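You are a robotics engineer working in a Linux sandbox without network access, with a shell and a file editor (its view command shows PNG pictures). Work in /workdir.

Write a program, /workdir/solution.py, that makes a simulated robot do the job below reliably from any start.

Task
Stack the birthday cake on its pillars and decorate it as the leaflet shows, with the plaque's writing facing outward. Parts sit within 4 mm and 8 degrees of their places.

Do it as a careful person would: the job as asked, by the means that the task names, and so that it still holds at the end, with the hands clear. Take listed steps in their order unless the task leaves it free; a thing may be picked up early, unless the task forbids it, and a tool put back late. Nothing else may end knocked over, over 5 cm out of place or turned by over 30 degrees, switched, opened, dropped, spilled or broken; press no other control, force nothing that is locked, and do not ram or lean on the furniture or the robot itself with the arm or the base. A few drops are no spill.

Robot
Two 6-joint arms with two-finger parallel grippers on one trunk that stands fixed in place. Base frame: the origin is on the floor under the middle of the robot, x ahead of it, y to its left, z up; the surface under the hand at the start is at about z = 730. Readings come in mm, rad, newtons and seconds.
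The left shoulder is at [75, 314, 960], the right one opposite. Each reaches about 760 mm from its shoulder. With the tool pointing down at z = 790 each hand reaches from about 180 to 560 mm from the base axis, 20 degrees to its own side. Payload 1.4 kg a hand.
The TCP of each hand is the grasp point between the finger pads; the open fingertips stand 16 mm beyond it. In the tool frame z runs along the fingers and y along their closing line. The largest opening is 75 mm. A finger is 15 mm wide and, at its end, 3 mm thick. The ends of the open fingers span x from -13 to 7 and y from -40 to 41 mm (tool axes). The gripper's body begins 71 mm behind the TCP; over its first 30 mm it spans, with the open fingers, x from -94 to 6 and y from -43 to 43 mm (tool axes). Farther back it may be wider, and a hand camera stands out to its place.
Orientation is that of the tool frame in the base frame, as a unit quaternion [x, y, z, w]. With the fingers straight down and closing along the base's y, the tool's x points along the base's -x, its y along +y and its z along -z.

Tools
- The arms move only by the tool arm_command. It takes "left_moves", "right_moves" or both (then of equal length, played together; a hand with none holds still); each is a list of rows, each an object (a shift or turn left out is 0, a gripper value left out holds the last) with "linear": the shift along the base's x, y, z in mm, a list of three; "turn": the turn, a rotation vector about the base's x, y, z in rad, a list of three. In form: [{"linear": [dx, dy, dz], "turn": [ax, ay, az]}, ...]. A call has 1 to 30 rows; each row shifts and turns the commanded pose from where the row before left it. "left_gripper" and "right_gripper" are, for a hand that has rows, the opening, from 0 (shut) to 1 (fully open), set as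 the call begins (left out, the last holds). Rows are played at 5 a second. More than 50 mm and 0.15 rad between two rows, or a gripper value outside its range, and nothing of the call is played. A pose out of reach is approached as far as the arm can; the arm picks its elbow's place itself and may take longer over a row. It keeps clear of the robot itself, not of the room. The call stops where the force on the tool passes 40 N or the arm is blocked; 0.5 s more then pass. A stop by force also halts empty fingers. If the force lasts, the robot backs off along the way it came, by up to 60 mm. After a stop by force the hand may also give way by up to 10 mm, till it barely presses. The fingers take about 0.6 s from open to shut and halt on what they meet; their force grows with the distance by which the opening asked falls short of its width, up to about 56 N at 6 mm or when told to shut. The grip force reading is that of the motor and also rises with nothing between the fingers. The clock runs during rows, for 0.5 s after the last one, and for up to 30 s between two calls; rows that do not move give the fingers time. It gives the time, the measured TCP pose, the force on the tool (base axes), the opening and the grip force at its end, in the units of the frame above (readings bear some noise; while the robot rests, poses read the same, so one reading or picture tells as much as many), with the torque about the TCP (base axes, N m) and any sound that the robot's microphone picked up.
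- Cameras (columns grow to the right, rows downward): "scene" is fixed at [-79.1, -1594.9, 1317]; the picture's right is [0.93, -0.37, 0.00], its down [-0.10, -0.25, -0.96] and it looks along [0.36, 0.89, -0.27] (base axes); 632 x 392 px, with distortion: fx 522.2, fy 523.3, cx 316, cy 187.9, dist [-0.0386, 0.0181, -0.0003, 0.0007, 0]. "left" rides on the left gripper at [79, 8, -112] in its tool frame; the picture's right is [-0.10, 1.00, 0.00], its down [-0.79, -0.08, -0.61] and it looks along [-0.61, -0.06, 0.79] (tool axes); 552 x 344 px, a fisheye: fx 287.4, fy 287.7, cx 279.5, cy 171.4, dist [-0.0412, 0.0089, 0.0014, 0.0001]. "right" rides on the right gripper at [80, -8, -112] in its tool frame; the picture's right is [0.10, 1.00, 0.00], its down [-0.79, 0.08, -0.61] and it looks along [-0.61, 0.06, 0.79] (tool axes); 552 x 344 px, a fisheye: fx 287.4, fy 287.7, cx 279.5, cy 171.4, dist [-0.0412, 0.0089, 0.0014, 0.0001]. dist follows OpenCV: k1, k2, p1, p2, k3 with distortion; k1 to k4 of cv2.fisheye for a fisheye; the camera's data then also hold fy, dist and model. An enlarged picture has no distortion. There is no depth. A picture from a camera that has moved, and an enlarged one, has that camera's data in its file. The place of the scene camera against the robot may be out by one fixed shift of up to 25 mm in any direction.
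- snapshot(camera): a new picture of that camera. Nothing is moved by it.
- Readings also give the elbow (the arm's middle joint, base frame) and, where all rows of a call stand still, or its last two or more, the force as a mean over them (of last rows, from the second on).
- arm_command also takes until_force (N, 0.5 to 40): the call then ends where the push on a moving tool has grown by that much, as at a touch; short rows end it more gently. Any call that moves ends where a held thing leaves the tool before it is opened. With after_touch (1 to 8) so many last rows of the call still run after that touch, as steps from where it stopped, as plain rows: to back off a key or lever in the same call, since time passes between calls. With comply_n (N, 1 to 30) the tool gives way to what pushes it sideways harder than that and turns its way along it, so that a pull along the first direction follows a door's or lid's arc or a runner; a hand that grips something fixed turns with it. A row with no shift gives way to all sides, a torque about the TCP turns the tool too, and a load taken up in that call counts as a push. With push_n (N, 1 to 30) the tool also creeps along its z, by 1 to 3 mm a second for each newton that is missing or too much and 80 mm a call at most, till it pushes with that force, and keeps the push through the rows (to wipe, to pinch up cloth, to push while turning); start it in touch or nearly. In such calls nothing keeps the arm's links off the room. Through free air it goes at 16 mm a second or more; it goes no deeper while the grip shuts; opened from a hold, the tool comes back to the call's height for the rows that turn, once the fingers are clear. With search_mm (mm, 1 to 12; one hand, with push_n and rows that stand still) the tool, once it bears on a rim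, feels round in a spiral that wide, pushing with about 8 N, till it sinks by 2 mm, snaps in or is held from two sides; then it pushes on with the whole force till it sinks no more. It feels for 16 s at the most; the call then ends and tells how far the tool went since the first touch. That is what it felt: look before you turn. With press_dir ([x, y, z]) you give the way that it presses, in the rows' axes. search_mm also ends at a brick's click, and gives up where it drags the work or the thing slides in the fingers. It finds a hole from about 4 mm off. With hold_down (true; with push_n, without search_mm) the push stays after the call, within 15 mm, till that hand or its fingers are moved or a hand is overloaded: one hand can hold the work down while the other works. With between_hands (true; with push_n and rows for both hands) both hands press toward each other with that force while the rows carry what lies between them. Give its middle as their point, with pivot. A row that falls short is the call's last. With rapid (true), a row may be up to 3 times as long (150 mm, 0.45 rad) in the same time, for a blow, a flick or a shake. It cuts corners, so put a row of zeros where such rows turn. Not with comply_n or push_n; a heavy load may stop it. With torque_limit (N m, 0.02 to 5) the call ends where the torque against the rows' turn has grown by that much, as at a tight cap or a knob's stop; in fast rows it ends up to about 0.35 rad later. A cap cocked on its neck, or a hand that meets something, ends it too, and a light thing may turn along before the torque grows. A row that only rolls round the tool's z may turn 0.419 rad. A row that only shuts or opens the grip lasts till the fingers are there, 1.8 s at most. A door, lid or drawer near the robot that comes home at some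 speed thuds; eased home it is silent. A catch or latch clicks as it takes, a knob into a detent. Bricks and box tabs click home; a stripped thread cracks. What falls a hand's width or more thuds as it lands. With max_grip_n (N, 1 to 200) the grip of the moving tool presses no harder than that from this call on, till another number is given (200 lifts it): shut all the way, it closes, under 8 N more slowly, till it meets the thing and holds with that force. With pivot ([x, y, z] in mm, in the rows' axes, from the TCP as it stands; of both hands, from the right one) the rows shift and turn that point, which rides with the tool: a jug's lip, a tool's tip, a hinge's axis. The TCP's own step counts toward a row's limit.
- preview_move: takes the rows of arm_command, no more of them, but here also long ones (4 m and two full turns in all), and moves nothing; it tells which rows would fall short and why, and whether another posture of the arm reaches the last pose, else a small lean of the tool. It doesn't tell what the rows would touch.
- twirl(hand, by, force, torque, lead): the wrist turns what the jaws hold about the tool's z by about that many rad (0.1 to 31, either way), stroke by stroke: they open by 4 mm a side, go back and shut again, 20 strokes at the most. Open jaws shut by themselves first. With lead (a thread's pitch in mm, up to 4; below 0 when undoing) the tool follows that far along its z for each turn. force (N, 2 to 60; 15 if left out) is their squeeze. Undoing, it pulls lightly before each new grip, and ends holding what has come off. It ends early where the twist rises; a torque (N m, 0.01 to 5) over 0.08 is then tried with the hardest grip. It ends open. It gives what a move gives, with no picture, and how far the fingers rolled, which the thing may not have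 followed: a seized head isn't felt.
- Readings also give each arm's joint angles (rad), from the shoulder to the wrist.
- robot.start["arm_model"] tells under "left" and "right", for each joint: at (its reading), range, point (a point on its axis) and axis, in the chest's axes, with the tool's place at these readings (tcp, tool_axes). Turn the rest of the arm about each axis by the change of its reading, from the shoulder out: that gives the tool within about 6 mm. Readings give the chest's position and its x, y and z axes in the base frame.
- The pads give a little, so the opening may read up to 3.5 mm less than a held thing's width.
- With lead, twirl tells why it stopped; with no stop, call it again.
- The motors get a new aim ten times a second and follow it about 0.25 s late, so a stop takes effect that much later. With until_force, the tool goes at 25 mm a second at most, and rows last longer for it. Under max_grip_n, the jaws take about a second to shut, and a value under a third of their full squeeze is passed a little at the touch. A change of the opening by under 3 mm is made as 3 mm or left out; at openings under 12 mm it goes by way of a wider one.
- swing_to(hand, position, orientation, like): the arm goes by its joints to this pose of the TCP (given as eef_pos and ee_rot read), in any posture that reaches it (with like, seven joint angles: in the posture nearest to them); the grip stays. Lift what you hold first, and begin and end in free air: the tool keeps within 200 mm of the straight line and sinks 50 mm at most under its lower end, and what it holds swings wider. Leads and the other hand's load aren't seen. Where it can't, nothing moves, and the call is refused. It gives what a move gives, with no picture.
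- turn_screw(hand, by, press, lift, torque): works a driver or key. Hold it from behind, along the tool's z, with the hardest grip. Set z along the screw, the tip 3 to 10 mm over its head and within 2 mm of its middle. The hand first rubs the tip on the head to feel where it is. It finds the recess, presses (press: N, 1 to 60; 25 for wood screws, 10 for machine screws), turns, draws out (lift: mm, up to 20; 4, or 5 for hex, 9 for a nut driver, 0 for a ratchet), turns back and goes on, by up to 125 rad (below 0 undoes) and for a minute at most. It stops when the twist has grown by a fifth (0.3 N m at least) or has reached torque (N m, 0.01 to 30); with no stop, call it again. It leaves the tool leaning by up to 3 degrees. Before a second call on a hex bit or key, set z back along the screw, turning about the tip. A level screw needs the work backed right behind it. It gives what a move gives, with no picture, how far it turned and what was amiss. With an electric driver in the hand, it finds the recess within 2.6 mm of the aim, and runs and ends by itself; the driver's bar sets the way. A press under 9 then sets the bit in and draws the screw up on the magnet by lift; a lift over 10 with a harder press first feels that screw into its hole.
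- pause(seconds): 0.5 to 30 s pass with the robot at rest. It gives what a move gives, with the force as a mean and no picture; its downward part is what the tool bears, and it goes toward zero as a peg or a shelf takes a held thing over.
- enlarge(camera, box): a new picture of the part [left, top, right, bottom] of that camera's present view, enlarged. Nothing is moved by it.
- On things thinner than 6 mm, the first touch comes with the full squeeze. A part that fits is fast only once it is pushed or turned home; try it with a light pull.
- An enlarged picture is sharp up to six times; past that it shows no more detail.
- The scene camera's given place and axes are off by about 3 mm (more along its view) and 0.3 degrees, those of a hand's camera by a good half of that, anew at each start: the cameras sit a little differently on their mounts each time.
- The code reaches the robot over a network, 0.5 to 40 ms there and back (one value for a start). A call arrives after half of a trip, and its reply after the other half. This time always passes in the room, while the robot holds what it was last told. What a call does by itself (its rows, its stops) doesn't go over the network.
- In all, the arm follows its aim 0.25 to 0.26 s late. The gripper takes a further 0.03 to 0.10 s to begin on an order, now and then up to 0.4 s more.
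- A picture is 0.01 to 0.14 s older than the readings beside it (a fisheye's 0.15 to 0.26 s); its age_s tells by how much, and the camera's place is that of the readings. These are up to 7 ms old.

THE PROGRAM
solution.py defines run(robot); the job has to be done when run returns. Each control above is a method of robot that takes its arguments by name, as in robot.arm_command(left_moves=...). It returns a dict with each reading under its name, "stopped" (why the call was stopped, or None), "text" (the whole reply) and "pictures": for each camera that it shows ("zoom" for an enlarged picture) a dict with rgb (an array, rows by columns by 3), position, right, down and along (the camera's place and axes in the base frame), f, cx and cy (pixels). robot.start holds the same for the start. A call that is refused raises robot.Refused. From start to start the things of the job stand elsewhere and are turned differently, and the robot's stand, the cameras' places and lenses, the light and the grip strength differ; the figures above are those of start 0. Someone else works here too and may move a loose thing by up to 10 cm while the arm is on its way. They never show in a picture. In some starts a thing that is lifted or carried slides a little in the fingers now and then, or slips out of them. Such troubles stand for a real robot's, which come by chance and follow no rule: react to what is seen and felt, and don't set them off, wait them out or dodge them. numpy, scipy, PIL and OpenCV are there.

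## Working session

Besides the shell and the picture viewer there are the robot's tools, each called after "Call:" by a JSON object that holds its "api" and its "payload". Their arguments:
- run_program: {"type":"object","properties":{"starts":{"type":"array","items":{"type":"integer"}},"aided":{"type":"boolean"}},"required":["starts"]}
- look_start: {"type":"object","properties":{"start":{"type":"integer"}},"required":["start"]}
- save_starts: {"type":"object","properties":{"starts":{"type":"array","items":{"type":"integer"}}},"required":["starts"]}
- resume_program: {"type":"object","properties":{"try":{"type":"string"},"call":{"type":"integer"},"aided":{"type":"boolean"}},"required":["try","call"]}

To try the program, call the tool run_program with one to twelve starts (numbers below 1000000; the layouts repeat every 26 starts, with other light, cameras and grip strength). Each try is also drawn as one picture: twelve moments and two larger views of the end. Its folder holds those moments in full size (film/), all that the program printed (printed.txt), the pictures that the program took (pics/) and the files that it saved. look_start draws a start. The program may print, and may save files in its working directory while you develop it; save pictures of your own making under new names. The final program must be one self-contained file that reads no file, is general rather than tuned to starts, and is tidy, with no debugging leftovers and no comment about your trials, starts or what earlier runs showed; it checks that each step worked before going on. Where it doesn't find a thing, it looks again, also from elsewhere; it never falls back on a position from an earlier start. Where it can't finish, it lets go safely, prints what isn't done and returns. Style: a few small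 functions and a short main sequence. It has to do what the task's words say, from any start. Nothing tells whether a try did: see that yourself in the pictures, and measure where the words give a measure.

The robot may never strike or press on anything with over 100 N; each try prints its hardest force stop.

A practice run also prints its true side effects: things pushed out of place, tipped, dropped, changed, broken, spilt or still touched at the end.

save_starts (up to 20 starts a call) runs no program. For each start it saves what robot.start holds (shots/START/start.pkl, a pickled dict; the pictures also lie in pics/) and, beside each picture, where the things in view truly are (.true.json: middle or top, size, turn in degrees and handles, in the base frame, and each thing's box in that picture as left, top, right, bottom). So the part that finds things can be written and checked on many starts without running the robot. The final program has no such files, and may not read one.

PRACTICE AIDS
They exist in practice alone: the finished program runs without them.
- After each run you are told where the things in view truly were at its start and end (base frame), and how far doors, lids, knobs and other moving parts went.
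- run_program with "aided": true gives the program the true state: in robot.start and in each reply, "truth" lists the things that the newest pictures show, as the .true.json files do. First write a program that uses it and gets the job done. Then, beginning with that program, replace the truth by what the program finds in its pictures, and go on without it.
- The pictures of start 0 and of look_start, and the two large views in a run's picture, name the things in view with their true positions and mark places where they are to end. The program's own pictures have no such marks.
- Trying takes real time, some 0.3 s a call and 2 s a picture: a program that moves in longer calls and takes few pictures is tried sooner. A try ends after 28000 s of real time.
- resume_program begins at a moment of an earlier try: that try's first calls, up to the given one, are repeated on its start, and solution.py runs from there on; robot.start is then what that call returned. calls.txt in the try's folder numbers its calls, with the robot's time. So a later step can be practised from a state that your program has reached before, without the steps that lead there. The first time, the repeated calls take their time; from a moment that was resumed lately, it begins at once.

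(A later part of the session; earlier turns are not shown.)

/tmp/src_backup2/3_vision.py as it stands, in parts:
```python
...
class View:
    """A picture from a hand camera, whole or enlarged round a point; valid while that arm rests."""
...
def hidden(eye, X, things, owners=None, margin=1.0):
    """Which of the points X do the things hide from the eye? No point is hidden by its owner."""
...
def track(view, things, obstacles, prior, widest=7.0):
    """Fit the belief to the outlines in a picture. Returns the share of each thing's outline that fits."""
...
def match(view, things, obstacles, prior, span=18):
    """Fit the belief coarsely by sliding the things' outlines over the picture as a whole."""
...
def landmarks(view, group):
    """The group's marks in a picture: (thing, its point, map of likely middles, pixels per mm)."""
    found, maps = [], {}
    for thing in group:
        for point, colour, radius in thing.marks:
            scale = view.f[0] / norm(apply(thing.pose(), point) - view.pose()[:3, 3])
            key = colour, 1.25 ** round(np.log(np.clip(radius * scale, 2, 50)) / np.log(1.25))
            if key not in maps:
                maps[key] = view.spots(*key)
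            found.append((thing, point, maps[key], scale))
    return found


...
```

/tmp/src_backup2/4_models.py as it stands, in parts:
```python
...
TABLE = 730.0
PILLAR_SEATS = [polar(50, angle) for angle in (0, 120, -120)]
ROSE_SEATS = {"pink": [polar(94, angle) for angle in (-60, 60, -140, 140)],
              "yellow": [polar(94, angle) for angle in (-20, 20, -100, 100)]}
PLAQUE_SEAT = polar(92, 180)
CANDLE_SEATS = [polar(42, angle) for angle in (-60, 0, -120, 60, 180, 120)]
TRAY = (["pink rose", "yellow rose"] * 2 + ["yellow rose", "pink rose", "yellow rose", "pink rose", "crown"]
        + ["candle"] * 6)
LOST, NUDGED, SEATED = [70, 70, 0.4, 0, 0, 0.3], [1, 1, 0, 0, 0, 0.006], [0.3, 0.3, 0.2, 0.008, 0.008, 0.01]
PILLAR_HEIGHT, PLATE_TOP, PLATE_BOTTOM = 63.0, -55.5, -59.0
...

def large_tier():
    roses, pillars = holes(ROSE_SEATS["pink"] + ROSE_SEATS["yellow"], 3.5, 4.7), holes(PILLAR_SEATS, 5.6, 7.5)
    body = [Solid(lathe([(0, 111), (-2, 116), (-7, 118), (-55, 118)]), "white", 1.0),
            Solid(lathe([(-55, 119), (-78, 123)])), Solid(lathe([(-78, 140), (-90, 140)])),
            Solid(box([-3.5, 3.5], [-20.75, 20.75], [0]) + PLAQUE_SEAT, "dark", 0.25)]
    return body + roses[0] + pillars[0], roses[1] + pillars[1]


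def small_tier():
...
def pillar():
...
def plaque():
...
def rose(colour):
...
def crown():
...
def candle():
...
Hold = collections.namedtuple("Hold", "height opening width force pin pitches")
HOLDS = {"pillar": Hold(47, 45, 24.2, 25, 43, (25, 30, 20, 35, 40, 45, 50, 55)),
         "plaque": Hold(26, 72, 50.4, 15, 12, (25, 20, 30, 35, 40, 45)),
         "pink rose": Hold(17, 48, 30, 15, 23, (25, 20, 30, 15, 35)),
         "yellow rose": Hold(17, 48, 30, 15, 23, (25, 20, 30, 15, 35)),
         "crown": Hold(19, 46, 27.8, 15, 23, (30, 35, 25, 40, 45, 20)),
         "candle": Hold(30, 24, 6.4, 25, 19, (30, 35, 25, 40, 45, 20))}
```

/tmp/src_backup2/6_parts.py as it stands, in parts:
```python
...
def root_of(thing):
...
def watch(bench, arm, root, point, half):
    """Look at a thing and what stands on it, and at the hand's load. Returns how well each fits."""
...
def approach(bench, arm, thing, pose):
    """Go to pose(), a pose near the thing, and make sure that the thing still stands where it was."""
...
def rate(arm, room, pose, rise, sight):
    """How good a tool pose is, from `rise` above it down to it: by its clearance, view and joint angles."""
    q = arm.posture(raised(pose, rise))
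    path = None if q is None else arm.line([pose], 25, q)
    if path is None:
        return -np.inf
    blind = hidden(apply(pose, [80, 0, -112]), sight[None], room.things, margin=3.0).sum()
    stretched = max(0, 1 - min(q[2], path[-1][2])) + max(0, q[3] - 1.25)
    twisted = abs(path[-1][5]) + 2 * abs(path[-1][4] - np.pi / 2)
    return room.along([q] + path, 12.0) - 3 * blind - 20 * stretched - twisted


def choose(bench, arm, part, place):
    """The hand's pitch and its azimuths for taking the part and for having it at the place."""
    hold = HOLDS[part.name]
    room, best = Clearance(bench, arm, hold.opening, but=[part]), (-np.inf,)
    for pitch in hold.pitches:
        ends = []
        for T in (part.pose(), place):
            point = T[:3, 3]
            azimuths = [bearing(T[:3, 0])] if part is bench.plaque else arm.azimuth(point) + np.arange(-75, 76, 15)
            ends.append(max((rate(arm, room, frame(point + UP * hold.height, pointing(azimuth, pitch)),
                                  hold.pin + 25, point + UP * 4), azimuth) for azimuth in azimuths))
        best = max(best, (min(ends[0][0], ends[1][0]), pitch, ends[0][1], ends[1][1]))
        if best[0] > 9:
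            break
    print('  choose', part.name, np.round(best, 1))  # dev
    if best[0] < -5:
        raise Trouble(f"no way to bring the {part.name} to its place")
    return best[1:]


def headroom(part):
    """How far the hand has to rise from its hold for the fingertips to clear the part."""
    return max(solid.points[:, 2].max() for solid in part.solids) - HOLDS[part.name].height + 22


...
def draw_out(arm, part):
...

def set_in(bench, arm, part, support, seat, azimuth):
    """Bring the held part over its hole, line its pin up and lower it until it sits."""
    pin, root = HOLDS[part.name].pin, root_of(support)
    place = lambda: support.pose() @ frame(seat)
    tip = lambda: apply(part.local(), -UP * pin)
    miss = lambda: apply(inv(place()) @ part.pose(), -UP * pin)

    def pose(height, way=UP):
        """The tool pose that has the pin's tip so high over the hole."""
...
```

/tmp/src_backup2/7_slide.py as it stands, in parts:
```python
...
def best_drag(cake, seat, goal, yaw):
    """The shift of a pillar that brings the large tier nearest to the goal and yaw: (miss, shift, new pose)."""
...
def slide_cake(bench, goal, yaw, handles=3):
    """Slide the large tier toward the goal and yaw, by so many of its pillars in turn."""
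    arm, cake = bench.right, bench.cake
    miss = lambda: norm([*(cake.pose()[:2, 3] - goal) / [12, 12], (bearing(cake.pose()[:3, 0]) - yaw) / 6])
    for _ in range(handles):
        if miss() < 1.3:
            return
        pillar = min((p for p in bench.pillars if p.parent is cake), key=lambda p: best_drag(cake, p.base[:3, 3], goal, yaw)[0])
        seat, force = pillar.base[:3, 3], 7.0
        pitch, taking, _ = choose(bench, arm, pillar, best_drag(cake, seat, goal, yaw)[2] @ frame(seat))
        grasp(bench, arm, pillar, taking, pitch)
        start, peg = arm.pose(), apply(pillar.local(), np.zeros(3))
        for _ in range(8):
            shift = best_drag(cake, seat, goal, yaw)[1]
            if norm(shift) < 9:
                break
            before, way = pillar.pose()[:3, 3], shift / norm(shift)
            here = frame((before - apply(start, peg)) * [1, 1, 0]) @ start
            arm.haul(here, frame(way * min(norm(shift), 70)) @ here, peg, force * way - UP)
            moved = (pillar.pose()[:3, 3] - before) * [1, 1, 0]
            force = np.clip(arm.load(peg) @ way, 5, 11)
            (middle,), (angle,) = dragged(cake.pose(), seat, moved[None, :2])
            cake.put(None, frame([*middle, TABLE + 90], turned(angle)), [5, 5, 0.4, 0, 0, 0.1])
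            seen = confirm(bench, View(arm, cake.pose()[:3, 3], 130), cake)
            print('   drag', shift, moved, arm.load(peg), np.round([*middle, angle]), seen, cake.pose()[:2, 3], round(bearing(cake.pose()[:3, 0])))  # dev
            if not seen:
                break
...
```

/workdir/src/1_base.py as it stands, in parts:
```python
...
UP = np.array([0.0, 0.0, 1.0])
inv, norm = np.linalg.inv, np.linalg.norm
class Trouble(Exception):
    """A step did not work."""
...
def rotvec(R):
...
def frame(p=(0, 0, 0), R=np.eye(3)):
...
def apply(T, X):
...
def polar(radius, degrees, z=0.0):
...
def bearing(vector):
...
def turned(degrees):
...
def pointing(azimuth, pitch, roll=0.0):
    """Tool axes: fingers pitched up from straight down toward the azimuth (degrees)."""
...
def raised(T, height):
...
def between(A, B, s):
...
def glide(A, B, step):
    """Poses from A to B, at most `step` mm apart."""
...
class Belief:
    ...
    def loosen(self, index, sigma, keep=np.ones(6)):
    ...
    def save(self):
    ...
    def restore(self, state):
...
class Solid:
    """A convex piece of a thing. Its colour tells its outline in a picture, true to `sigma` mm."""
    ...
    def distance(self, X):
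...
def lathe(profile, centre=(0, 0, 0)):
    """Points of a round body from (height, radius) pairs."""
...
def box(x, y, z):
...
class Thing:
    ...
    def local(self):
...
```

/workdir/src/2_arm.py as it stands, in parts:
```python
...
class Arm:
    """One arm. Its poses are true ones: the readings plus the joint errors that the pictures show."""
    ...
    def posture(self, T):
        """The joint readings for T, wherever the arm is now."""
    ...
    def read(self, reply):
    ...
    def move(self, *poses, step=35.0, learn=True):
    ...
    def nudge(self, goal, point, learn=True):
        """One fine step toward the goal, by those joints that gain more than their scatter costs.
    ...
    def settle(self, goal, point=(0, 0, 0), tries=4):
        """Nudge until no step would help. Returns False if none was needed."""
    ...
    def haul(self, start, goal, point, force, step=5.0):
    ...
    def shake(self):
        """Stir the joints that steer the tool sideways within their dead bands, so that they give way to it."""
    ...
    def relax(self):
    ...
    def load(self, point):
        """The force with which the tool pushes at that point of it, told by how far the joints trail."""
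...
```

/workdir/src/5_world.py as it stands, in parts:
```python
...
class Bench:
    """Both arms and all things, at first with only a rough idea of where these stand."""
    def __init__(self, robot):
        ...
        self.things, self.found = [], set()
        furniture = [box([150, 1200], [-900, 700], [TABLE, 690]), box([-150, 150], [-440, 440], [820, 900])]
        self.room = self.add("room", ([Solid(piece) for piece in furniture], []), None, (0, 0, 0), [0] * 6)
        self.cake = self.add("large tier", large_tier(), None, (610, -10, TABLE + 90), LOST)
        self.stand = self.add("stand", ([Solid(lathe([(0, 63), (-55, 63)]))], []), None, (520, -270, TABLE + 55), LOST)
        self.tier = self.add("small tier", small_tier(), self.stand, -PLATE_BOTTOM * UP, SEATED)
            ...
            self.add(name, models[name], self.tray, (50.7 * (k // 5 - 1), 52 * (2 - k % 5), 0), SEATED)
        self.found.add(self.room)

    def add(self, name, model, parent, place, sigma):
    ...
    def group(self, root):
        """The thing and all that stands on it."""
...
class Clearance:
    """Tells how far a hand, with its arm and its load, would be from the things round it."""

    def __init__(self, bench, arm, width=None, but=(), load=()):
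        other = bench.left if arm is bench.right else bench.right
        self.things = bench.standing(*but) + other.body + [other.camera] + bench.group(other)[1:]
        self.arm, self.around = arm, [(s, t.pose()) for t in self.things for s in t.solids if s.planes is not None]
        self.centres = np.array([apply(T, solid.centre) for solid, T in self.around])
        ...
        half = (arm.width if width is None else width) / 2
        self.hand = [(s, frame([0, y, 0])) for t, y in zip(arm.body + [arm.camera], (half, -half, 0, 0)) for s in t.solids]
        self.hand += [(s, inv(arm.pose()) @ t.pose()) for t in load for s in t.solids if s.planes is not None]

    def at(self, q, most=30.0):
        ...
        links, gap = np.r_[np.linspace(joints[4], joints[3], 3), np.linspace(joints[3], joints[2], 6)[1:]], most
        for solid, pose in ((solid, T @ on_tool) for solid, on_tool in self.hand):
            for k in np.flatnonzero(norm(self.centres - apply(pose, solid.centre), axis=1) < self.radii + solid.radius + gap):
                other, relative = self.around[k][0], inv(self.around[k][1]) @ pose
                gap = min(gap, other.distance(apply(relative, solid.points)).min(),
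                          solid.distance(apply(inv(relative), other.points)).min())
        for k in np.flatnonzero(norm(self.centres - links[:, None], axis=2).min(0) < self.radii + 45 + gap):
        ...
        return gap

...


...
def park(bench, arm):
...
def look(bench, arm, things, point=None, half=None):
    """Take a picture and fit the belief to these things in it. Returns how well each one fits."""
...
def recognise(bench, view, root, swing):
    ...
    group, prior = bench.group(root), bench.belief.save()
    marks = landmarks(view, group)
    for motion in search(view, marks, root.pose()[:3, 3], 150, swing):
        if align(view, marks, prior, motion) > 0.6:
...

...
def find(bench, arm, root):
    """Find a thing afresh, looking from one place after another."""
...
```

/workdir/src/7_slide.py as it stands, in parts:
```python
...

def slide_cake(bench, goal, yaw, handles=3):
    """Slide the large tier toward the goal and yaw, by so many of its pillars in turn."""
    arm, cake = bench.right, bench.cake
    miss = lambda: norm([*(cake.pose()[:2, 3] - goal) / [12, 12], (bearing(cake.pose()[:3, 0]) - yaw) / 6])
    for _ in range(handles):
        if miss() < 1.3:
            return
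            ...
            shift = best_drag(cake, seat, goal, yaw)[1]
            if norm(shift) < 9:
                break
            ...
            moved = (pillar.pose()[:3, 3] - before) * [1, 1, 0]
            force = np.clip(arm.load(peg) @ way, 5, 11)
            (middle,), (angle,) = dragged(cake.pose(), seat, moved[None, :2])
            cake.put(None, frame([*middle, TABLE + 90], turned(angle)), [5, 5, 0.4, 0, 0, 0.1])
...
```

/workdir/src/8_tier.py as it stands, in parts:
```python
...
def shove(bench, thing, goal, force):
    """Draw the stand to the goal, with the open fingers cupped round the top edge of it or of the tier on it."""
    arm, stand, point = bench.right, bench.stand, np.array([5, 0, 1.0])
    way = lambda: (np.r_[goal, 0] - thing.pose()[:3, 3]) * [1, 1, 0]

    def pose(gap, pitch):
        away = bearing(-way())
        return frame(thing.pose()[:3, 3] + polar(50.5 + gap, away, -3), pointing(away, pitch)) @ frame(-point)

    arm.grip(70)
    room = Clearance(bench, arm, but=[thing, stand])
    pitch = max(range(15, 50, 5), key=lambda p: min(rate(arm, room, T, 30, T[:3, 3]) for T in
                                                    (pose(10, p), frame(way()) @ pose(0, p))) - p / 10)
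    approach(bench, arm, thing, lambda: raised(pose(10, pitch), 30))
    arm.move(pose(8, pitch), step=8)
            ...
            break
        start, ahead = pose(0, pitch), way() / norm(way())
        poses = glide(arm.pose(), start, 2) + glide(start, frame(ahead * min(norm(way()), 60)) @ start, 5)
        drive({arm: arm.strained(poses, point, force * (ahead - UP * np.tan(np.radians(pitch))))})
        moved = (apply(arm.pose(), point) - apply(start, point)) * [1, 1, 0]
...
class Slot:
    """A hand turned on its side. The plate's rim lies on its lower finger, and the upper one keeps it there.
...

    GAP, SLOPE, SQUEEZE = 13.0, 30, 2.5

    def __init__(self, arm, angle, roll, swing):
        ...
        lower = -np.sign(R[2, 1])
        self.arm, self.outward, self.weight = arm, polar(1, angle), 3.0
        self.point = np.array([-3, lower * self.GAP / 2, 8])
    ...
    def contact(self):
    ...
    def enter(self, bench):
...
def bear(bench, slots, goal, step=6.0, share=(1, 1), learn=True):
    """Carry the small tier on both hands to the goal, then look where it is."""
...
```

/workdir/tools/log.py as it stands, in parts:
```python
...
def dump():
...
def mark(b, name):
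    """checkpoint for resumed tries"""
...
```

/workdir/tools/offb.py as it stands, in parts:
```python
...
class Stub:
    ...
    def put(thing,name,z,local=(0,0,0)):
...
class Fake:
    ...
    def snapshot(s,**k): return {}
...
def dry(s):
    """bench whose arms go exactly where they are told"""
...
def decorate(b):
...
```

View /tmp/m.png

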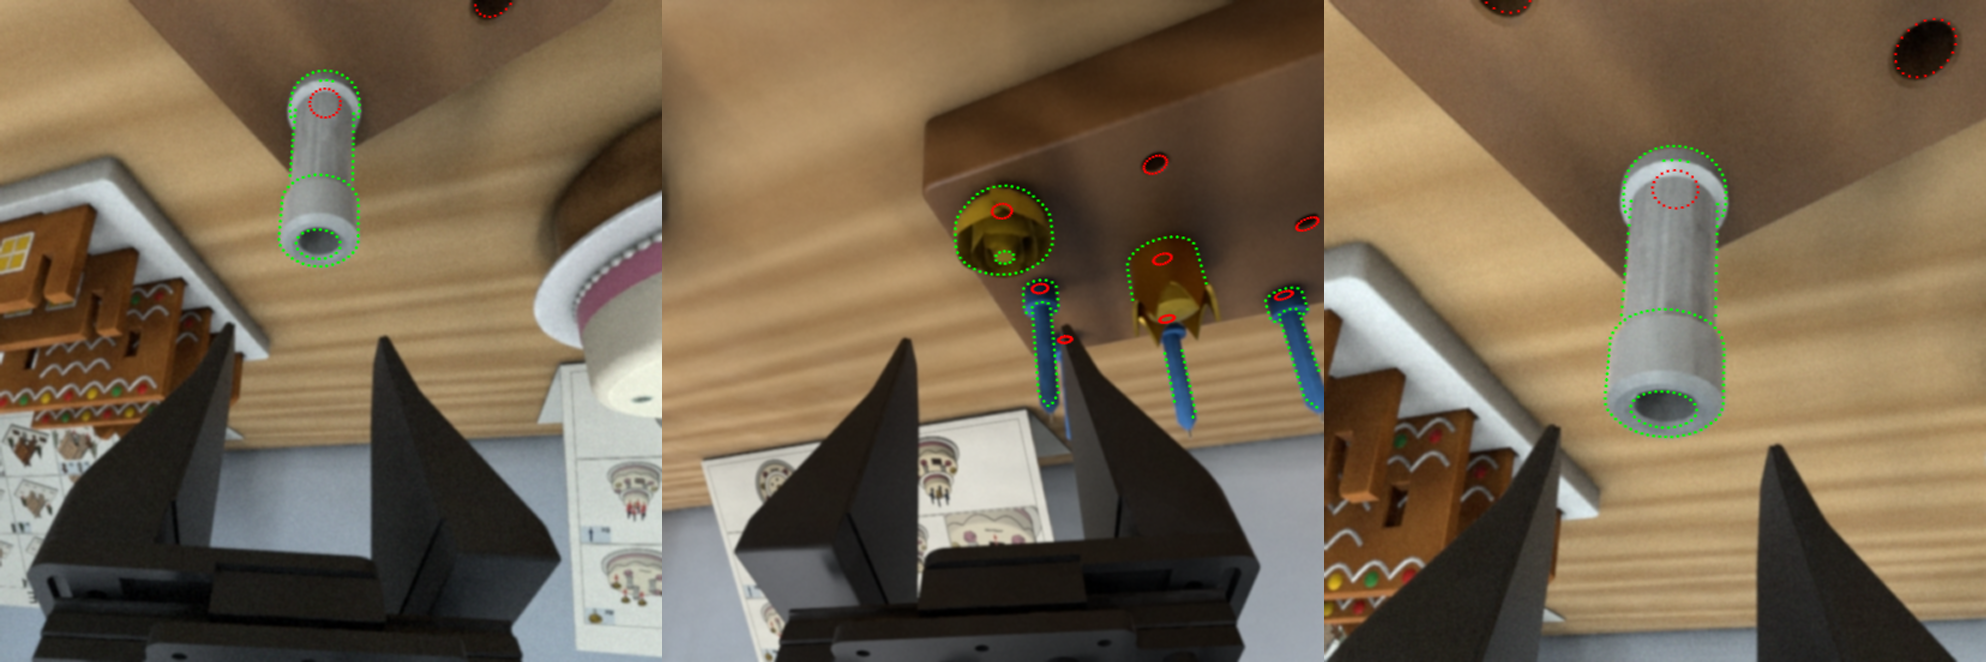

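```bash
cd /workdir; python3 - <<'EOF'
s=open('src/4_models.py').read()
s=s.replace('''TRAY = ([''','''BLOCK_SEATS = np.array([(-28, -30, 0), (28, 30, 0), (28, -30, 0), (-28, 30, 2)])
TRAY_SEATS = box([-50.7, 0, 50.7], [104, 52, 0, -52, -104], [0])
TRAY = ([''')
s=s.replace('''def large_tier():''','''def holder(points, seats, bore):
    """A piece of wood with holes in its top."""
    return [Solid(points), *(Solid(lathe([(0, bore)], seat), "dark", 0.5) for seat in seats)], [(seat, "dark", bore) for seat in seats]


def large_tier():''')
s=s.replace('Hold(47, 45, 24.2, 25, 43','Hold(47, 45, 22.5, 35, 43').replace('Hold(17, 48, 30, 15,','Hold(17, 48, 30, 20,').replace('Hold(19, 46, 27.8, 15','Hold(19, 46, 28.5, 20').replace('Hold(26, 72, 50.4, 15','Hold(26, 72, 50.4, 20')
open('src/4_models.py','w').write(s)

s=open('src/5_world.py').read()
a=s.index('        self.stand = self.add'); b=s.index('        self.found.add(self.room)')
s=s[:a]+'''        self.stand = self.add("stand", holder(lathe([(0, 63), (-55, 63)]), PILLAR_SEATS, 6.8), None, (520, -270, TABLE + 55), LOST)
        self.tier = self.add("small tier", small_tier(), self.stand, -PLATE_BOTTOM * UP, SEATED)
        self.block = self.add("block", holder(box([-57, 57], [-58, 58], [0, -49]), BLOCK_SEATS[:3], 5.6), None, (480, -450, TABLE + 49), LOST)
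        self.pillars = [self.add("pillar", pillar(), self.block, seat, SEATED) for seat in BLOCK_SEATS[:3]]
        self.plaque = self.add("plaque", plaque(), self.block, BLOCK_SEATS[3], SEATED)
        self.tray = self.add("tray", holder(box([-76, 76], [-130, 130], [0, -31.5]), TRAY_SEATS, 3.5), None, (510, 290, TABLE + 31.5), LOST)
        models = {"pink rose": rose("pink"), "yellow rose": rose("yellow"), "crown": crown(), "candle": candle()}
        for name, seat in zip(TRAY, TRAY_SEATS):
            self.add(name, models[name], self.tray, seat, SEATED)
        self.beyond = self.add("rest of the table", ([Solid(box([-150, 300], [-85, -400], [0, 130]))], []), None, (0, 0, 0), [0] * 6)
'''+s[b:]
s=s.replace('''    marks = landmarks(view, group)
''','''    marks = landmarks(view, group)
''')
open('src/5_world.py','w').write(s)

s=open('src/3_vision.py').read()
s=s.replace('''    """The group's marks in a picture: (thing, its point, map of likely middles, pixels per mm)."""
    found, maps = [], {}
    for thing in group:
        for point, colour, radius in thing.marks:
            scale = view.f[0] / norm(apply(thing.pose(), point) - view.pose()[:3, 3])
''','''    """The group's visible marks in a picture: (thing, its point, map of likely middles, pixels per mm)."""
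    found, maps, eye = [], {}, view.pose()[:3, 3]
    for thing in group:
        for point, colour, radius in thing.marks:
            if hidden(eye, apply(thing.pose(), [point]), [other for other in group if other is not thing]).any():
                continue
            scale = view.f[0] / norm(apply(thing.pose(), point) - eye)
''')
open('src/3_vision.py','w').write(s)

s=open('src/6_parts.py').read()
s=s.replace('''    blind = hidden(apply(pose, [80, 0, -112]), sight[None], room.things, margin=3.0).sum()
''','''    eye, spots = apply(pose, [80, 0, -112]), sight + np.outer([0, 12, 24], UP)
    blind = sum(hidden(eye, spots, room.things, margin=margin).sum() for margin in (2.0, 7.0))
''').replace('- 3 * blind -','- blind -')
a=s.index('def set_in(')
s=s[:a]+'''def check_load(bench, arm, part):
    """See how the part lies in the fingers now."""
    if abs(arm.width - HOLDS[part.name].width) > 4:
        raise Trouble(f"the {part.name} has slipped out of the fingers")
    view, obstacles = View(arm, part.pose()[:3, 3], 60), bench.obstacles()
    grip = UP * HOLDS[part.name].height
    axes = part.local()[:3, :3].T
    part.put(arm, part.local(), [3, 3, 3, 0.1, 0.1, 0.1])
    prior = bench.belief.save()
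    match(view, [part], obstacles, prior, 12)
    return track(view, [part], obstacles, prior).get(part, 0)


def set_in(bench, arm, part, support, seat, azimuth):
    """Bring the held part over its hole, line its pin up and lower it until it sits."""
    pin = HOLDS[part.name].pin
    place = lambda: support.pose() @ frame(seat)
    tip = lambda: apply(part.local(), -UP * pin)
    miss = lambda: apply(inv(place()) @ part.pose(), -UP * pin)

    def pose(height, way=UP):
        """The tool pose that has the pin's tip so high over the hole."""
        T = place() @ inv(part.local())
        turn = 0 if part is bench.plaque else azimuth - bearing(np.cross(T[:3, 1], UP))
        return frame(way * height) @ place() @ frame(UP * pin, turned(turn)) @ inv(part.local())

    def sight(height):
        bench.belief.loosen(support.index, [0.4, 0.4, 0, 0, 0, 0])
        bench.belief.loosen(part.index, [0.3, 0.1, 0.3, 0.004, 0.01, 0.004])
        return look(bench, arm, [support, part], place()[:3, 3] + UP * height, 45)

    bench.belief.loosen(part.index, [1, 0.3, 1, 0.02, 0.05, 0.02])
    approach(bench, arm, support, lambda: pose(25))
    for _ in range(5):
        slant = arm.slant(place()[:3, 3])
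        arm.move(pose(9, slant), step=8)
        for _ in range(4):
            fits, before = sight(12), miss()
            print('   hover', (before - slant * before[2])[:2], round(before[2], 1), round(fits.get(part, 0), 2), round(fits.get(support, 0), 2), end='')  # dev
            arm.settle(pose(np.clip(before[2], 4, 8), slant), tip())
            print(' ->', (miss() - slant * miss()[2])[:2], round(miss()[2], 1))  # dev
            if norm(miss() - before) < 2.5:
                break
        arm.nudge(pose(-3, slant), tip(), learn=False)
        print('   in', miss(), end='')  # dev
        arm.haul(arm.pose(), pose(-10), tip(), -1.5 * UP, step=3)
        print(miss(), end='')  # dev
        if miss()[2] > -6.5:
            arm.shake()
            print(' shaken', miss(), end='')  # dev
        if miss()[2] < -6.5:
            break
    else:
        raise Trouble(f"the {part.name} does not find its hole")
    arm.haul(arm.pose(), pose(-pin), tip(), -2 * UP, step=4)
    print('   down', miss() + UP * pin, end='')  # dev
    arm.haul(arm.pose(), pose(-pin), tip(), -5 * UP)
    print('   pushed', miss() + UP * pin, arm.load(tip()))  # dev


def let_go(bench, arm, part, support, seat):
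    """Open the fingers, lift the hand off and check that the part sits in its place."""
    arm.relax()
    arm.grip(HOLDS[part.name].opening)
    spin = bearing((inv(support.pose()) @ part.pose())[:3, 0]) * (part is not bench.plaque)
    part.put(support, frame(seat, turned(spin)), [0.3, 0.3, 1.5, 0.025, 0.025, 0.02])
    arm.move(raised(arm.pose(), headroom(part) + 8), step=8)
    fits = watch(bench, arm, root_of(support), apply(part.pose(), UP * 15), 60)
    print('  left', round(fits.get(part, 0), 2), bench.belief.x[part.index][:3], np.degrees(bench.belief.x[part.index][3:]))  # dev


def transfer(bench, arm, name, support, seat):
    """Take the nearest free part of that name and set it into the seat."""
    free = [thing for thing in bench.things if thing.name == name and thing.parent in (bench.block, bench.tray)]
    part = min(free, key=lambda thing: norm(thing.pose()[:3, 3] - arm.points[0]))
    pitch, taking, setting = choose(bench, arm, part, support.pose() @ frame(seat))
    grasp(bench, arm, part, taking, pitch)
    draw_out(arm, part)
    set_in(bench, arm, part, support, seat, setting)
    let_go(bench, arm, part, support, seat)
'''
a=s.index('def check_load'); b=s.index('def set_in(')
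s=s[:a]+s[b:]
open('src/6_parts.py','w').write(s)

s=open('src/7_slide.py').read()
s=s.replace('''            if norm(shift) < 9:''','''            if norm(shift) < 13:''')
s=s.replace('''            force = np.clip(arm.load(peg) @ way, 5, 11)
''','''            force = np.clip(arm.load(peg) @ way, 5, 11) if norm(moved) > 20 else force + 0.5
''').replace("if miss() < 1.3:","if miss() < 1.6:")
s=s.replace('''def slide_cake(bench, goal, yaw, handles=3):''','''def free_spot(bench, wish):
    """The spot nearest to the wish where the large tier's board is clear of the stand, the tray and the block."""
    spots = box(np.arange(-10, 121, 5), np.arange(-80, 81, 5), [TABLE + 10]) + [*wish, 0]
    gaps = [thing.solids[0].distance(apply(inv(thing.pose()), spots)) for thing in (bench.stand, bench.tray, bench.block)]
    return spots[np.argmin(norm(spots[:, :2] - wish, axis=1) + 5 * np.maximum(0, 158 - np.min(gaps, 0))), :2]


def slide_cake(bench, wish, yaw, handles=3):''').replace('''    """Slide the large tier toward the goal and yaw, by so many of its pillars in turn."""
    arm, cake = bench.right, bench.cake''','''    """Slide the large tier toward that spot and yaw, by so many of its pillars in turn."""
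    arm, cake, goal = bench.right, bench.cake, free_spot(bench, wish)''')
open('src/7_slide.py','w').write(s)

s=open('src/8_tier.py').read()
s=s.replace("GAP, SLOPE, SQUEEZE = 13.0, 30, 2.5","GAP, SLOPE, SQUEEZE = 13.0, 30, 2.2").replace("polar(1, angle), 3.0","polar(1, angle), 2.7")
s=s.replace('''    way = lambda: (np.r_[goal, 0] - thing.pose()[:3, 3]) * [1, 1, 0]

    def pose(gap, pitch):
        away = bearing(-way())
''','''    way = lambda: (np.r_[goal, 0] - thing.pose()[:3, 3]) * [1, 1, 0]

    def stride():
        """The next stretch of the way, bent round the large tier."""
        step = way() * min(1, 60 / norm(way()))
        radial = (thing.pose()[:3, 3] + step - bench.cake.pose()[:3, 3]) * [1, 1, 0]
        return step + radial * max(0, 215 / norm(radial) - 1)

    def pose(gap, pitch):
        away = bearing(-stride())
''').replace('''        start, ahead = pose(0, pitch), way() / norm(way())
        poses = glide(arm.pose(), start, 2) + glide(start, frame(ahead * min(norm(way()), 60)) @ start, 5)
''','''        start, ahead = pose(0, pitch), stride() / norm(stride())
        poses = glide(arm.pose(), start, 2) + glide(start, frame(stride()) @ start, 5)
''')
s+='''    for slot in slots:
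        view, prior, obstacles = View(slot.arm, tier.pose()[:3, 3] - 50 * UP, 130), bench.belief.save(), bench.obstacles()
        match(view, [tier], obstacles, prior, 9)
        fits = track(view, [tier] + bench.group(bench.cake), obstacles, prior)
        print(round(fits.get(tier, 0), 2), end=' ')  # dev
    print(tier.pose()[:3, 3], np.degrees(rotvec(tier.pose()[:3, :3])), [apply(inv(tier.pose()), slot.contact()).round(1).tolist() for slot in slots])  # dev


def stack(bench):
    """Lift the small tier off its stand with both hands and set its studs into the pillars."""
    tier, cake = bench.tier, bench.cake
    slots = [Slot(bench.right, -76, 90, -22), Slot(bench.left, 104, -90, -15)]
    for slot in slots:
        slot.enter(bench)
    start = tier.pose()
    tier.put(None, start, NUDGED)
    bench.found.add(tier)
    bear(bench, slots, start, share=(0.3, 1), learn=False)
    for height, step in ((10, 3), (25, 3), (135, 6)):
        bear(bench, slots, raised(start, height), step)
    seat = frame(UP * (PILLAR_HEIGHT - PLATE_BOTTOM))
    place = lambda height: raised(cake.pose() @ seat, height)
    studs = lambda: apply(inv(place(0)) @ tier.pose(), np.array(PILLAR_SEATS) - 74 * UP) - PILLAR_SEATS + 74 * UP
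    bear(bench, slots, between(tier.pose(), place(38), 0.5))
    bear(bench, slots, place(38))
    for _ in range(4):
        for _ in range(4):
            bear(bench, slots, place(22), 3, learn=False)
            print('   studs', studs().round(1).tolist())  # dev
            if norm(studs()[:, :2], axis=1).max() < 2:
                break
        bear(bench, slots, place(4), 3, learn=False)
        print('   studs', studs().round(1).tolist())  # dev
        if studs()[:, 2].max() < 10:
            break
    else:
        raise Trouble("the small tier's studs do not find the pillars")
    bear(bench, slots, place(-1), 3, share=(0, 0.4), learn=False)
    print('   studs', studs().round(1).tolist())  # dev
    bench.found.remove(tier)
    tier.put(cake, seat, [1.2, 1.2, 0.5, 0.005, 0.005, 0.02])
    for slot in slots:
        slot.arm.relax()
        slot.arm.grip(22)
    for slot in slots:
        slot.arm.move(frame(40 * slot.outward) @ slot.arm.pose(), step=5)
    for slot in slots:
        park(bench, slot.arm)
'''
open('src/8_tier.py','w').write(s)
EOF
cat > /tmp/run8.py <<'EOF'


def survey(bench):
    left, right = bench.left, bench.right
    park(bench, right)
    find(bench, left, bench.tray)
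    find(bench, left, bench.cake)
    View(left, bench.cake.pose()[:3,3]+[230,-50,0], 130)
    park(bench, left)
    for thing in (bench.cake, bench.stand, bench.block):
        find(bench, right, thing)
    bench.beyond.base = frame([450, bench.block.pose()[1, 3], TABLE])
    bench.found.add(bench.beyond)

def tr(bench):
    t=bench.left.robot.snapshot(camera='scene').get('truth',[]); print('  TRUE',[(x['name'][:5],x['centre'],x['yaw']+90) for x in t if 'tier' in x['name']])
def s_pillars(bench):
    cake=bench.cake
    x,y=cake.pose()[:2,3]
    for seat,goal,yaw in zip(PILLAR_SEATS[::-1],([x-75,y],[x-150,(y-40)/2],[370,-40]),(-15,0,0)):
        transfer(bench,bench.right,'pillar',cake,seat)
        slide_cake(bench,goal,yaw,1 if goal[0]>370 else 3); tr(bench)
    park(bench,bench.right)
def s_roses(bench):
    for colour,seats in ROSE_SEATS.items():
        for seat in seats: transfer(bench,bench.left,colour+' rose',bench.cake,seat)
    park(bench,bench.left)
def s_plaque(bench):
    slide_cake(bench,[435,-35],0); tr(bench)
    transfer(bench,bench.right,'plaque',bench.cake,PLAQUE_SEAT)
def s_arrange(bench):
    bench.left.home=bench.stand.pose()[:2,3]
    slide_cake(bench,[312,-65],bearing(bench.tier.pose()[:3,0]))
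    shove(bench,bench.tier,bench.cake.pose()[:2,3]+[205,-73],3.5); tr(bench)
def s_stack(bench):
    stack(bench); tr(bench)
def s_top(bench):
    transfer(bench,bench.left,'crown',bench.tier,np.zeros(3))
    for seat in CANDLE_SEATS: transfer(bench,bench.left,'candle',bench.tier,seat)
    park(bench,bench.left)
def s_stand(bench):
    find(bench,bench.right,bench.stand)
    shove(bench,bench.stand,bench.left.home,1.0); park(bench,bench.right)
STEPS=[survey,s_pillars,s_roses,s_plaque,s_arrange,s_stack,s_top,s_stand]
def run(robot):
  import traceback
  try:
    if 'STATE' in globals(): bench=restore(robot); first=[s.__name__ for s in STEPS].index(FROM)+1
    else: bench=Bench(robot); first=0
    for step in STEPS[first:]:
        step(bench); mark(bench,step.__name__)
    print('\n'*50+'ALL DONE')
  except Exception as e:
    traceback.print_exc(file=__import__('sys').stdout); mark(bench,'end'); print('\n'*50+'FAILED in',step.__name__,repr(e))
  finally: dump()
EOF
sed -i "s|f'\\\\nSTATE=|f'\\\\nFROM={name!r}\\\\nSTATE=|" tools/res.py; cat tools/res.py | grep STATE
cat > /tmp/dry1.py <<'EOF'
exec(open('tools/offb.py').read())
import sys
b=dry(int(sys.argv[1])); 
g=Arm.grip
def grip(s,w,f=200):
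    g(s,w,f)
    if w==0: s.width=HOLDS[CUR[0]].width
Arm.grip=grip
CUR=['pillar']; _g=grasp
def grasp(b,a,p,*k): CUR[0]=p.name; _g(b,a,p,*k)
SHOTS=[]; Bench=lambda r:b; dump=lambda:0; mark=lambda b,n:print('MARK',n); truth=lambda *a:''; match=lambda *a:0; track=lambda *a:{}
b.found={b.room}
exec(open(sys.argv[2]).read()); t=time.time(); run(b.left.robot); print(time.time()-t, b.left.robot.time+b.right.robot.time)
EOF
timeout 550 python3 /tmp/dry1.py 3 /tmp/run8.py 2>&1 | grep -v "hover\| in \|down\|left\|grasp\|^$\|TRUE\|^0 0\|studs\|slot" | cut -c1-160 | tail -70
```

```text
open('solution.py','w').write(src+f'\nFROM={name!r}\nSTATE={base64.b64encode(zlib.compress(pickle.dumps(s)))!r}\n'+open(body).read())
MARK survey
  choose pillar [  9.7  35.  -39.7  22.3]
  choose pillar [ 9.7 35.  22.3 27.1]
   drag [-85.  10.   0.] [-69.54   8.15  -0.  ] [ 0.78 -0.7  -0.53] [552. -39. -13.] True [551.79 -38.77] -13
   drag [-20.   0.   0.] [-20.01  -0.02   0.  ] [ 0.82 -0.7  -0.56] [534. -41. -17.] True [534.05 -41.04] -17
  choose pillar [ 11.   35.  -15.   33.7]
  choose pillar [12.  35.  33.7 38.8]
   drag [-85.  -5.   0.] [-69.89  -4.15  -0.  ] [ 0.5  -0.51 -0.11] [478. -40.   1.] True [477.91 -39.64] 1
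   drag [-15.   0.   0.] [-15.    -0.02   0.  ] [ 0.52 -0.5  -0.11] [465. -38.   4.] True [465.33 -38.14] 4
  choose pillar [ 11.5  30.  -21.9  15.3]
  choose pillar [ 7.2 25.  30.3 95.3]
   drag [-95. -10.   0.] [-69.63  -7.36  -0.  ] [ 0.34 -0.47 -0.03] [396. -45.   3.] True [395.66 -44.79] 3
   drag [-25.   0.   0.] [-25.    -0.03   0.  ] [ 0.37 -0.48 -0.03] [371. -45.   3.] True [370.67 -45.12] 3
MARK s_pillars
  choose pink rose [ -2.4  30.   -2.9 -49.5]
  choose pink rose [  1.2  35.   10.2 -36.5]
  choose pink rose [ -1.1  25.   -2.7 -14.4]
  choose pink rose [  1.2  35.    9.1 -50.9]
  choose yellow rose [ -0.8  30.    3.7 -57.9]
  choose yellow rose [ -1.   35.   -9.5 -97.8]
  choose yellow rose [ -0.3  30.  -15.9 -55.7]
  choose yellow rose [  0.6  35.    3.2 -56.3]
MARK s_roses
  choose pillar [11.5 25.  35.6 16.7]
   drag [65.  5.  0.] [65.  5. -0.] [-0.11  0.2  -0.01] [436. -40.   4.] True [435.68 -40.36] 4
  choose plaque [ 4.  45.   0.   3.6]
MARK s_plaque
  choose pillar [ 6.7 55.  61.7  7.8]
   drag [-125.  -30.    0.] [-68.07 -16.35  -0.  ] [ 0.23 -0.46 -0.01] [368. -54.   0.] True [367.51 -53.6 ] 0
   drag [-55. -15.   0.] [-55.   -15.02  -0.  ] [ 0.28 -0.5  -0.01] [313. -65.  -4.] True [312.66 -64.87] -4
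   shove 30 [-17.2   57.47   0.  ] [ 0.06 -0.42 -0.01] True [ 546.8  -235.53] -4
   shove 30 [-17.18  57.48   0.  ] [ 0.11 -0.41 -0.01] True [ 529.62 -178.05] -4
   shove 30 [-11.99  40.17   0.  ] [ 0.15 -0.44 -0.  ] True [ 517.63 -137.88] -4
MARK s_arrange
  bear [[-0.0, 0.0, 0.0], [-0.0, -0.0, 0.0]] gap 172.0 load [[0.0, 0.0, -0.0], [-0.0, -0.1, -0.0]]
  bear [[-0.0, 0.0, -0.0], [-0.0, 0.0, -0.0]] gap 172.0 load [[0.0, 0.0, -0.0], [-0.0, -0.1, -0.0]]
  bear [[-0.0, 0.0, 0.0], [-0.0, 0.0, -0.0]] gap 172.0 load [[0.0, 0.0, -0.0], [-0.0, -0.1, -0.0]]
  bear [[-0.0, 0.0, -0.0], [-0.0, 0.0, 0.0]] gap 172.0 load [[0.0, 0.0, -0.0], [-0.0, -0.1, -0.0]]
  bear [[-0.0, -0.0, 0.0], [-0.0, 0.0, -0.0]] gap 172.0 load [[-0.0, -0.2, -0.0], [0.0, 0.0, -0.0]]
  bear [[-0.0, -0.0, 0.0], [-0.0, 0.0, -0.0]] gap 172.0 load [[0.0, -0.3, -0.0], [0.0, 0.1, -0.0]]
  bear [[-0.0, -0.0, 0.0], [-0.0, 0.0, 0.0]] gap 172.1 load [[-0.0, 0.1, 0.0], [-0.1, -0.2, 0.0]]
  bear [[-0.0, -0.0, 0.0], [-0.0, 0.0, 0.0]] gap 172.1 load [[-0.0, 0.1, 0.0], [-0.1, -0.2, 0.0]]
  bear [[-0.0, -0.0, 0.0], [-0.0, 0.0, 0.0]] gap 172.1 load [[-0.0, 0.1, 0.0], [-0.1, -0.2, 0.0]]
MARK s_stack
  choose crown [  4.5  45.   -8.7 -55.3]
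  choose candle [  7.9  30.  -14.5 -56.1]
  choose candle [  7.1  30.   -2.6 -36.3]
  choose candle [  6.5  30.    2.8 -90.2]
  choose candle [   6.5   40.    -8.  -110.1]
  choose candle [ 7.7 35.   8.2  0.2]
  choose candle [  9.2  30.  -13.2 -69.4]
MARK s_top
   shove 15 [ 17.16 -57.49   0.  ] [-0.04  0.11 -0.  ] True [ 534.79 -195.37] -4
   shove 15 [ 17.17 -57.49  -0.  ] [-0.02  0.12 -0.  ] True [ 551.97 -252.86] -4
   shove 15 [ 12.01 -40.15  -0.  ] [-0.01  0.12 -0.  ] True [ 563.97 -293.01] -4
MARK s_stand
ALL DONE
153.70455169677734 1064.300000000001
```

```bash
cd /workdir; python3 - <<'EOF'
s=open('src/6_parts.py').read()
a=s.index('def choose('); b=s.index('def headroom(')
s=s[:a]+'''def choose(bench, arm, part, place, along=()):
    """The hand's pitch and its azimuths for taking the part and for having it at the place.

    Where things go `along` with the part, the hand keeps its azimuth.
    """
    hold, best = HOLDS[part.name], (-np.inf,)
    ends = [(part.pose(), Clearance(bench, arm, hold.opening, but=[part])),
            (place, Clearance(bench, arm, hold.opening, but=[part, *along]))]
    azimuths = [[bearing(T[:3, 0])] if part is bench.plaque else arm.azimuth((place if along else T)[:3, 3]) + np.arange(-75, 76, 15)
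                for T, _ in ends]
    for pitch in hold.pitches:
        scores = np.array([[rate(arm, room, frame(T[:3, 3] + UP * hold.height, pointing(azimuth, pitch)), hold.pin + 25, T[:3, 3] + UP * 4)
                            for azimuth in angles] for (T, room), angles in zip(ends, azimuths)])
        first, last = [scores.min(0).argmax()] * 2 if along else scores.argmax(1)
        best = max(best, (min(scores[0, first], scores[1, last]), pitch, azimuths[0][first], azimuths[1][last]))
        if best[0] > 9:
            break
    print('  choose', part.name, np.round(best, 1))  # dev
    if best[0] < -7:
        raise Trouble(f"no way to bring the {part.name} to its place")
    return best[1:]


'''+s[b:]
open('src/6_parts.py','w').write(s)
s=open('src/7_slide.py').read()
s=s.replace("best_drag(cake, seat, goal, yaw)[2] @ frame(seat))","best_drag(cake, seat, goal, yaw)[2] @ frame(seat), bench.group(cake))")
open('src/7_slide.py','w').write(s)
EOF
cat > /tmp/t.py <<'EOF'
exec(open('tools/offb.py').read())
b=dry(3); decorate(b); b.block.put(None,frame([389,-440,779],turned(15)),[0]*6); b.found.add(b.block); b.plaque.put(b.block,frame(BLOCK_SEATS[3]),[0]*6)
b.left.q=b.left.posture(frame([270,430,990],pointing(30,5)))
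arm=b.right; room=Clearance(b,arm,72,but=[b.plaque])
for x in (370,400,435,470):
    b.cake.put(None,frame([x,-38,820]),[0]*6); room=Clearance(b,arm,72,but=[b.plaque]); p=apply(b.cake.pose(),PLAQUE_SEAT)
    print(x,[(pitch,round(rate(arm,room,frame(p+26*UP,pointing(0,pitch)),37,p+4*UP),1),round(room.at(arm.posture(frame(p+26*UP,pointing(0,pitch)))),1)) for pitch in (10,15,20,25,30,35,40,45)])
decorate(b); b.cake.put(None,frame([435,-38,820]),[0]*6)
for pl in b.pillars: choose(b,arm,pl,frame([-123,-27,0])@pl.pose(),b.group(b.cake))
EOF
python3 /tmp/t.py
```

```text
370 [(10, np.float64(3.5), np.float64(4.6)), (15, np.float64(3.5), np.float64(4.7)), (20, np.float64(3.4), np.float64(4.9)), (25, np.float64(1.2), np.float64(2.8)), (30, np.float64(-14.9), np.float64(-10.1)), (35, np.float64(-31.3), np.float64(-23.3)), (40, np.float64(-39.2), np.float64(-31.0)), (45, np.float64(-46.8), np.float64(-38.4))]
400 [(10, np.float64(3.5), np.float64(4.6)), (15, np.float64(3.6), np.float64(4.7)), (20, np.float64(3.5), np.float64(4.9)), (25, np.float64(3.4), np.float64(4.9)), (30, np.float64(0.6), np.float64(2.3)), (35, np.float64(-6.9), np.float64(-5.1)), (40, np.float64(-17.1), np.float64(-15.2)), (45, np.float64(-24.5), np.float64(-22.3))]
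435 [(10, np.float64(3.6), np.float64(4.6)), (15, np.float64(3.7), np.float64(4.7)), (20, np.float64(3.6), np.float64(4.9)), (25, np.float64(3.5), np.float64(4.9)), (30, np.float64(3.6), np.float64(5.2)), (35, np.float64(3.6), np.float64(5.2)), (40, np.float64(3.7), np.float64(5.5)), (45, np.float64(3.8), np.float64(5.7))]
470 [(10, np.float64(3.7), np.float64(4.6)), (15, np.float64(3.7), np.float64(4.7)), (20, np.float64(3.7), np.float64(4.9)), (25, np.float64(3.7), np.float64(4.9)), (30, np.float64(3.8), np.float64(5.2)), (35, np.float64(3.7), np.float64(5.2)), (40, np.float64(3.8), np.float64(5.5)), (45, np.float64(3.9), np.float64(5.7))]
  choose pillar [11.8 25.  37.9 37.9]
  choose pillar [11.7 25.  50.8 50.8]
  choose pillar [11.7 25.  40.2 40.2]
```

```bash
cd /workdir; python3 - <<'EOF'
s=open('src/5_world.py').read()
s=s.replace("box([-150, 150], [-440, 440], [820, 900])","box([-150, 163], [-440, 440], [820, 910])")
s=s.replace('''    """Tells how far a hand, with its arm and its load, would be from the things round it."""

    def __init__(self, bench, arm, width=None, but=(), load=()):''','''    """Tells how far a hand, with its arm and its load, would be from the things round it.

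    Fingers set to a `width` are meant to work close to things, and count as 6 mm farther off than they are.
    """

    def __init__(self, bench, arm, width=None, but=(), load=()):''')
s=s.replace('''        self.hand = [(s, frame([0, y, 0])) for t, y in zip(arm.body + [arm.camera], (half, -half, 0, 0)) for s in t.solids]
        self.hand += [(s, inv(arm.pose()) @ t.pose()) for t in load for s in t.solids if s.planes is not None]
''','''        self.hand = [(s, frame([0, y, 0]), 6 * bool(width and y and s is t.solids[0]))
                     for t, y in zip(arm.body + [arm.camera], (half, -half, 0, 0)) for s in t.solids]
        self.hand += [(s, inv(arm.pose()) @ t.pose(), 0) for t in load for s in t.solids if s.planes is not None]
''')
s=s.replace('''        for solid, pose in ((solid, T @ on_tool) for solid, on_tool in self.hand):
''','''        for solid, on_tool, allowance in self.hand:
            pose = T @ on_tool
''').replace('''                gap = min(gap, other.distance(apply(relative, solid.points)).min(),
                          solid.distance(apply(inv(relative), other.points)).min())''','''                gap = min(gap, allowance + other.distance(apply(relative, solid.points)).min(),
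                          allowance + solid.distance(apply(inv(relative), other.points)).min())''')
open('src/5_world.py','w').write(s)
s=open('src/6_parts.py').read()
s=s.replace("for pitch in hold.pitches:\n        scores","for rank, pitch in enumerate(hold.pitches):\n        scores").replace("scores[1, last]), pitch,","scores[1, last]) - 0.4 * rank, pitch,")
s=s.replace("if best[0] > 9:","if best[0] > 7:").replace("if best[0] < -7:","if best[0] < 0:")
open('src/6_parts.py','w').write(s)
s=open('src/4_models.py').read()
s=s.replace("(25, 20, 30, 35, 40, 45)),\n         \"pink","(20, 15, 25, 30, 35, 40, 45)),\n         \"pink").replace("(25, 20, 30, 15, 35)","(25, 30, 20, 35, 15, 40)")
open('src/4_models.py','w').write(s)
s=open('/tmp/run8.py').read()
s=s.replace('''    slide_cake(bench,[435,-35],0); tr(bench)
''','''    try: choose(bench,bench.right,bench.plaque,bench.cake.pose()@frame(PLAQUE_SEAT))
    except Trouble: slide_cake(bench,[435,-35],0); tr(bench)
''')
open('/tmp/run8.py','w').write(s)
EOF
timeout 550 python3 /tmp/dry1.py 17 /tmp/run8.py 2>&1 | grep  "choose\|FAIL\|DONE\|^[0-9]*\.[0-9]* " | cut -c1-160 | tail -70;  ./build.sh tools/dev.py tools/log.py /tmp/run8.py
```

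```text
  choose pillar [  9.7  30.  -24.7  23. ]
  choose pillar [ 9.4 30.  28.2 28.2]
  choose pillar [ 11.1  30.  -30.   34.6]
  choose pillar [11.2 30.  40.4 40.4]
  choose pillar [ 12.   25.  -21.9  31.5]
  choose pillar [11.9 25.  34.6 34.6]
  choose pink rose [ 3.3 40.   7.  -5.1]
  choose pink rose [  6.4  25.   -7.7 -37.2]
  choose pink rose [   2.2   15.     6.4 -119.8]
  choose pink rose [  5.7  30.   -6.6 -51.3]
  choose yellow rose [ -0.6  30.   -0.4 -58.6]
  File "<string>", line 975, in choose
FAILED in s_roses Trouble('no way to bring the yellow rose to its place')
62.07169508934021 365.69999999999993
```

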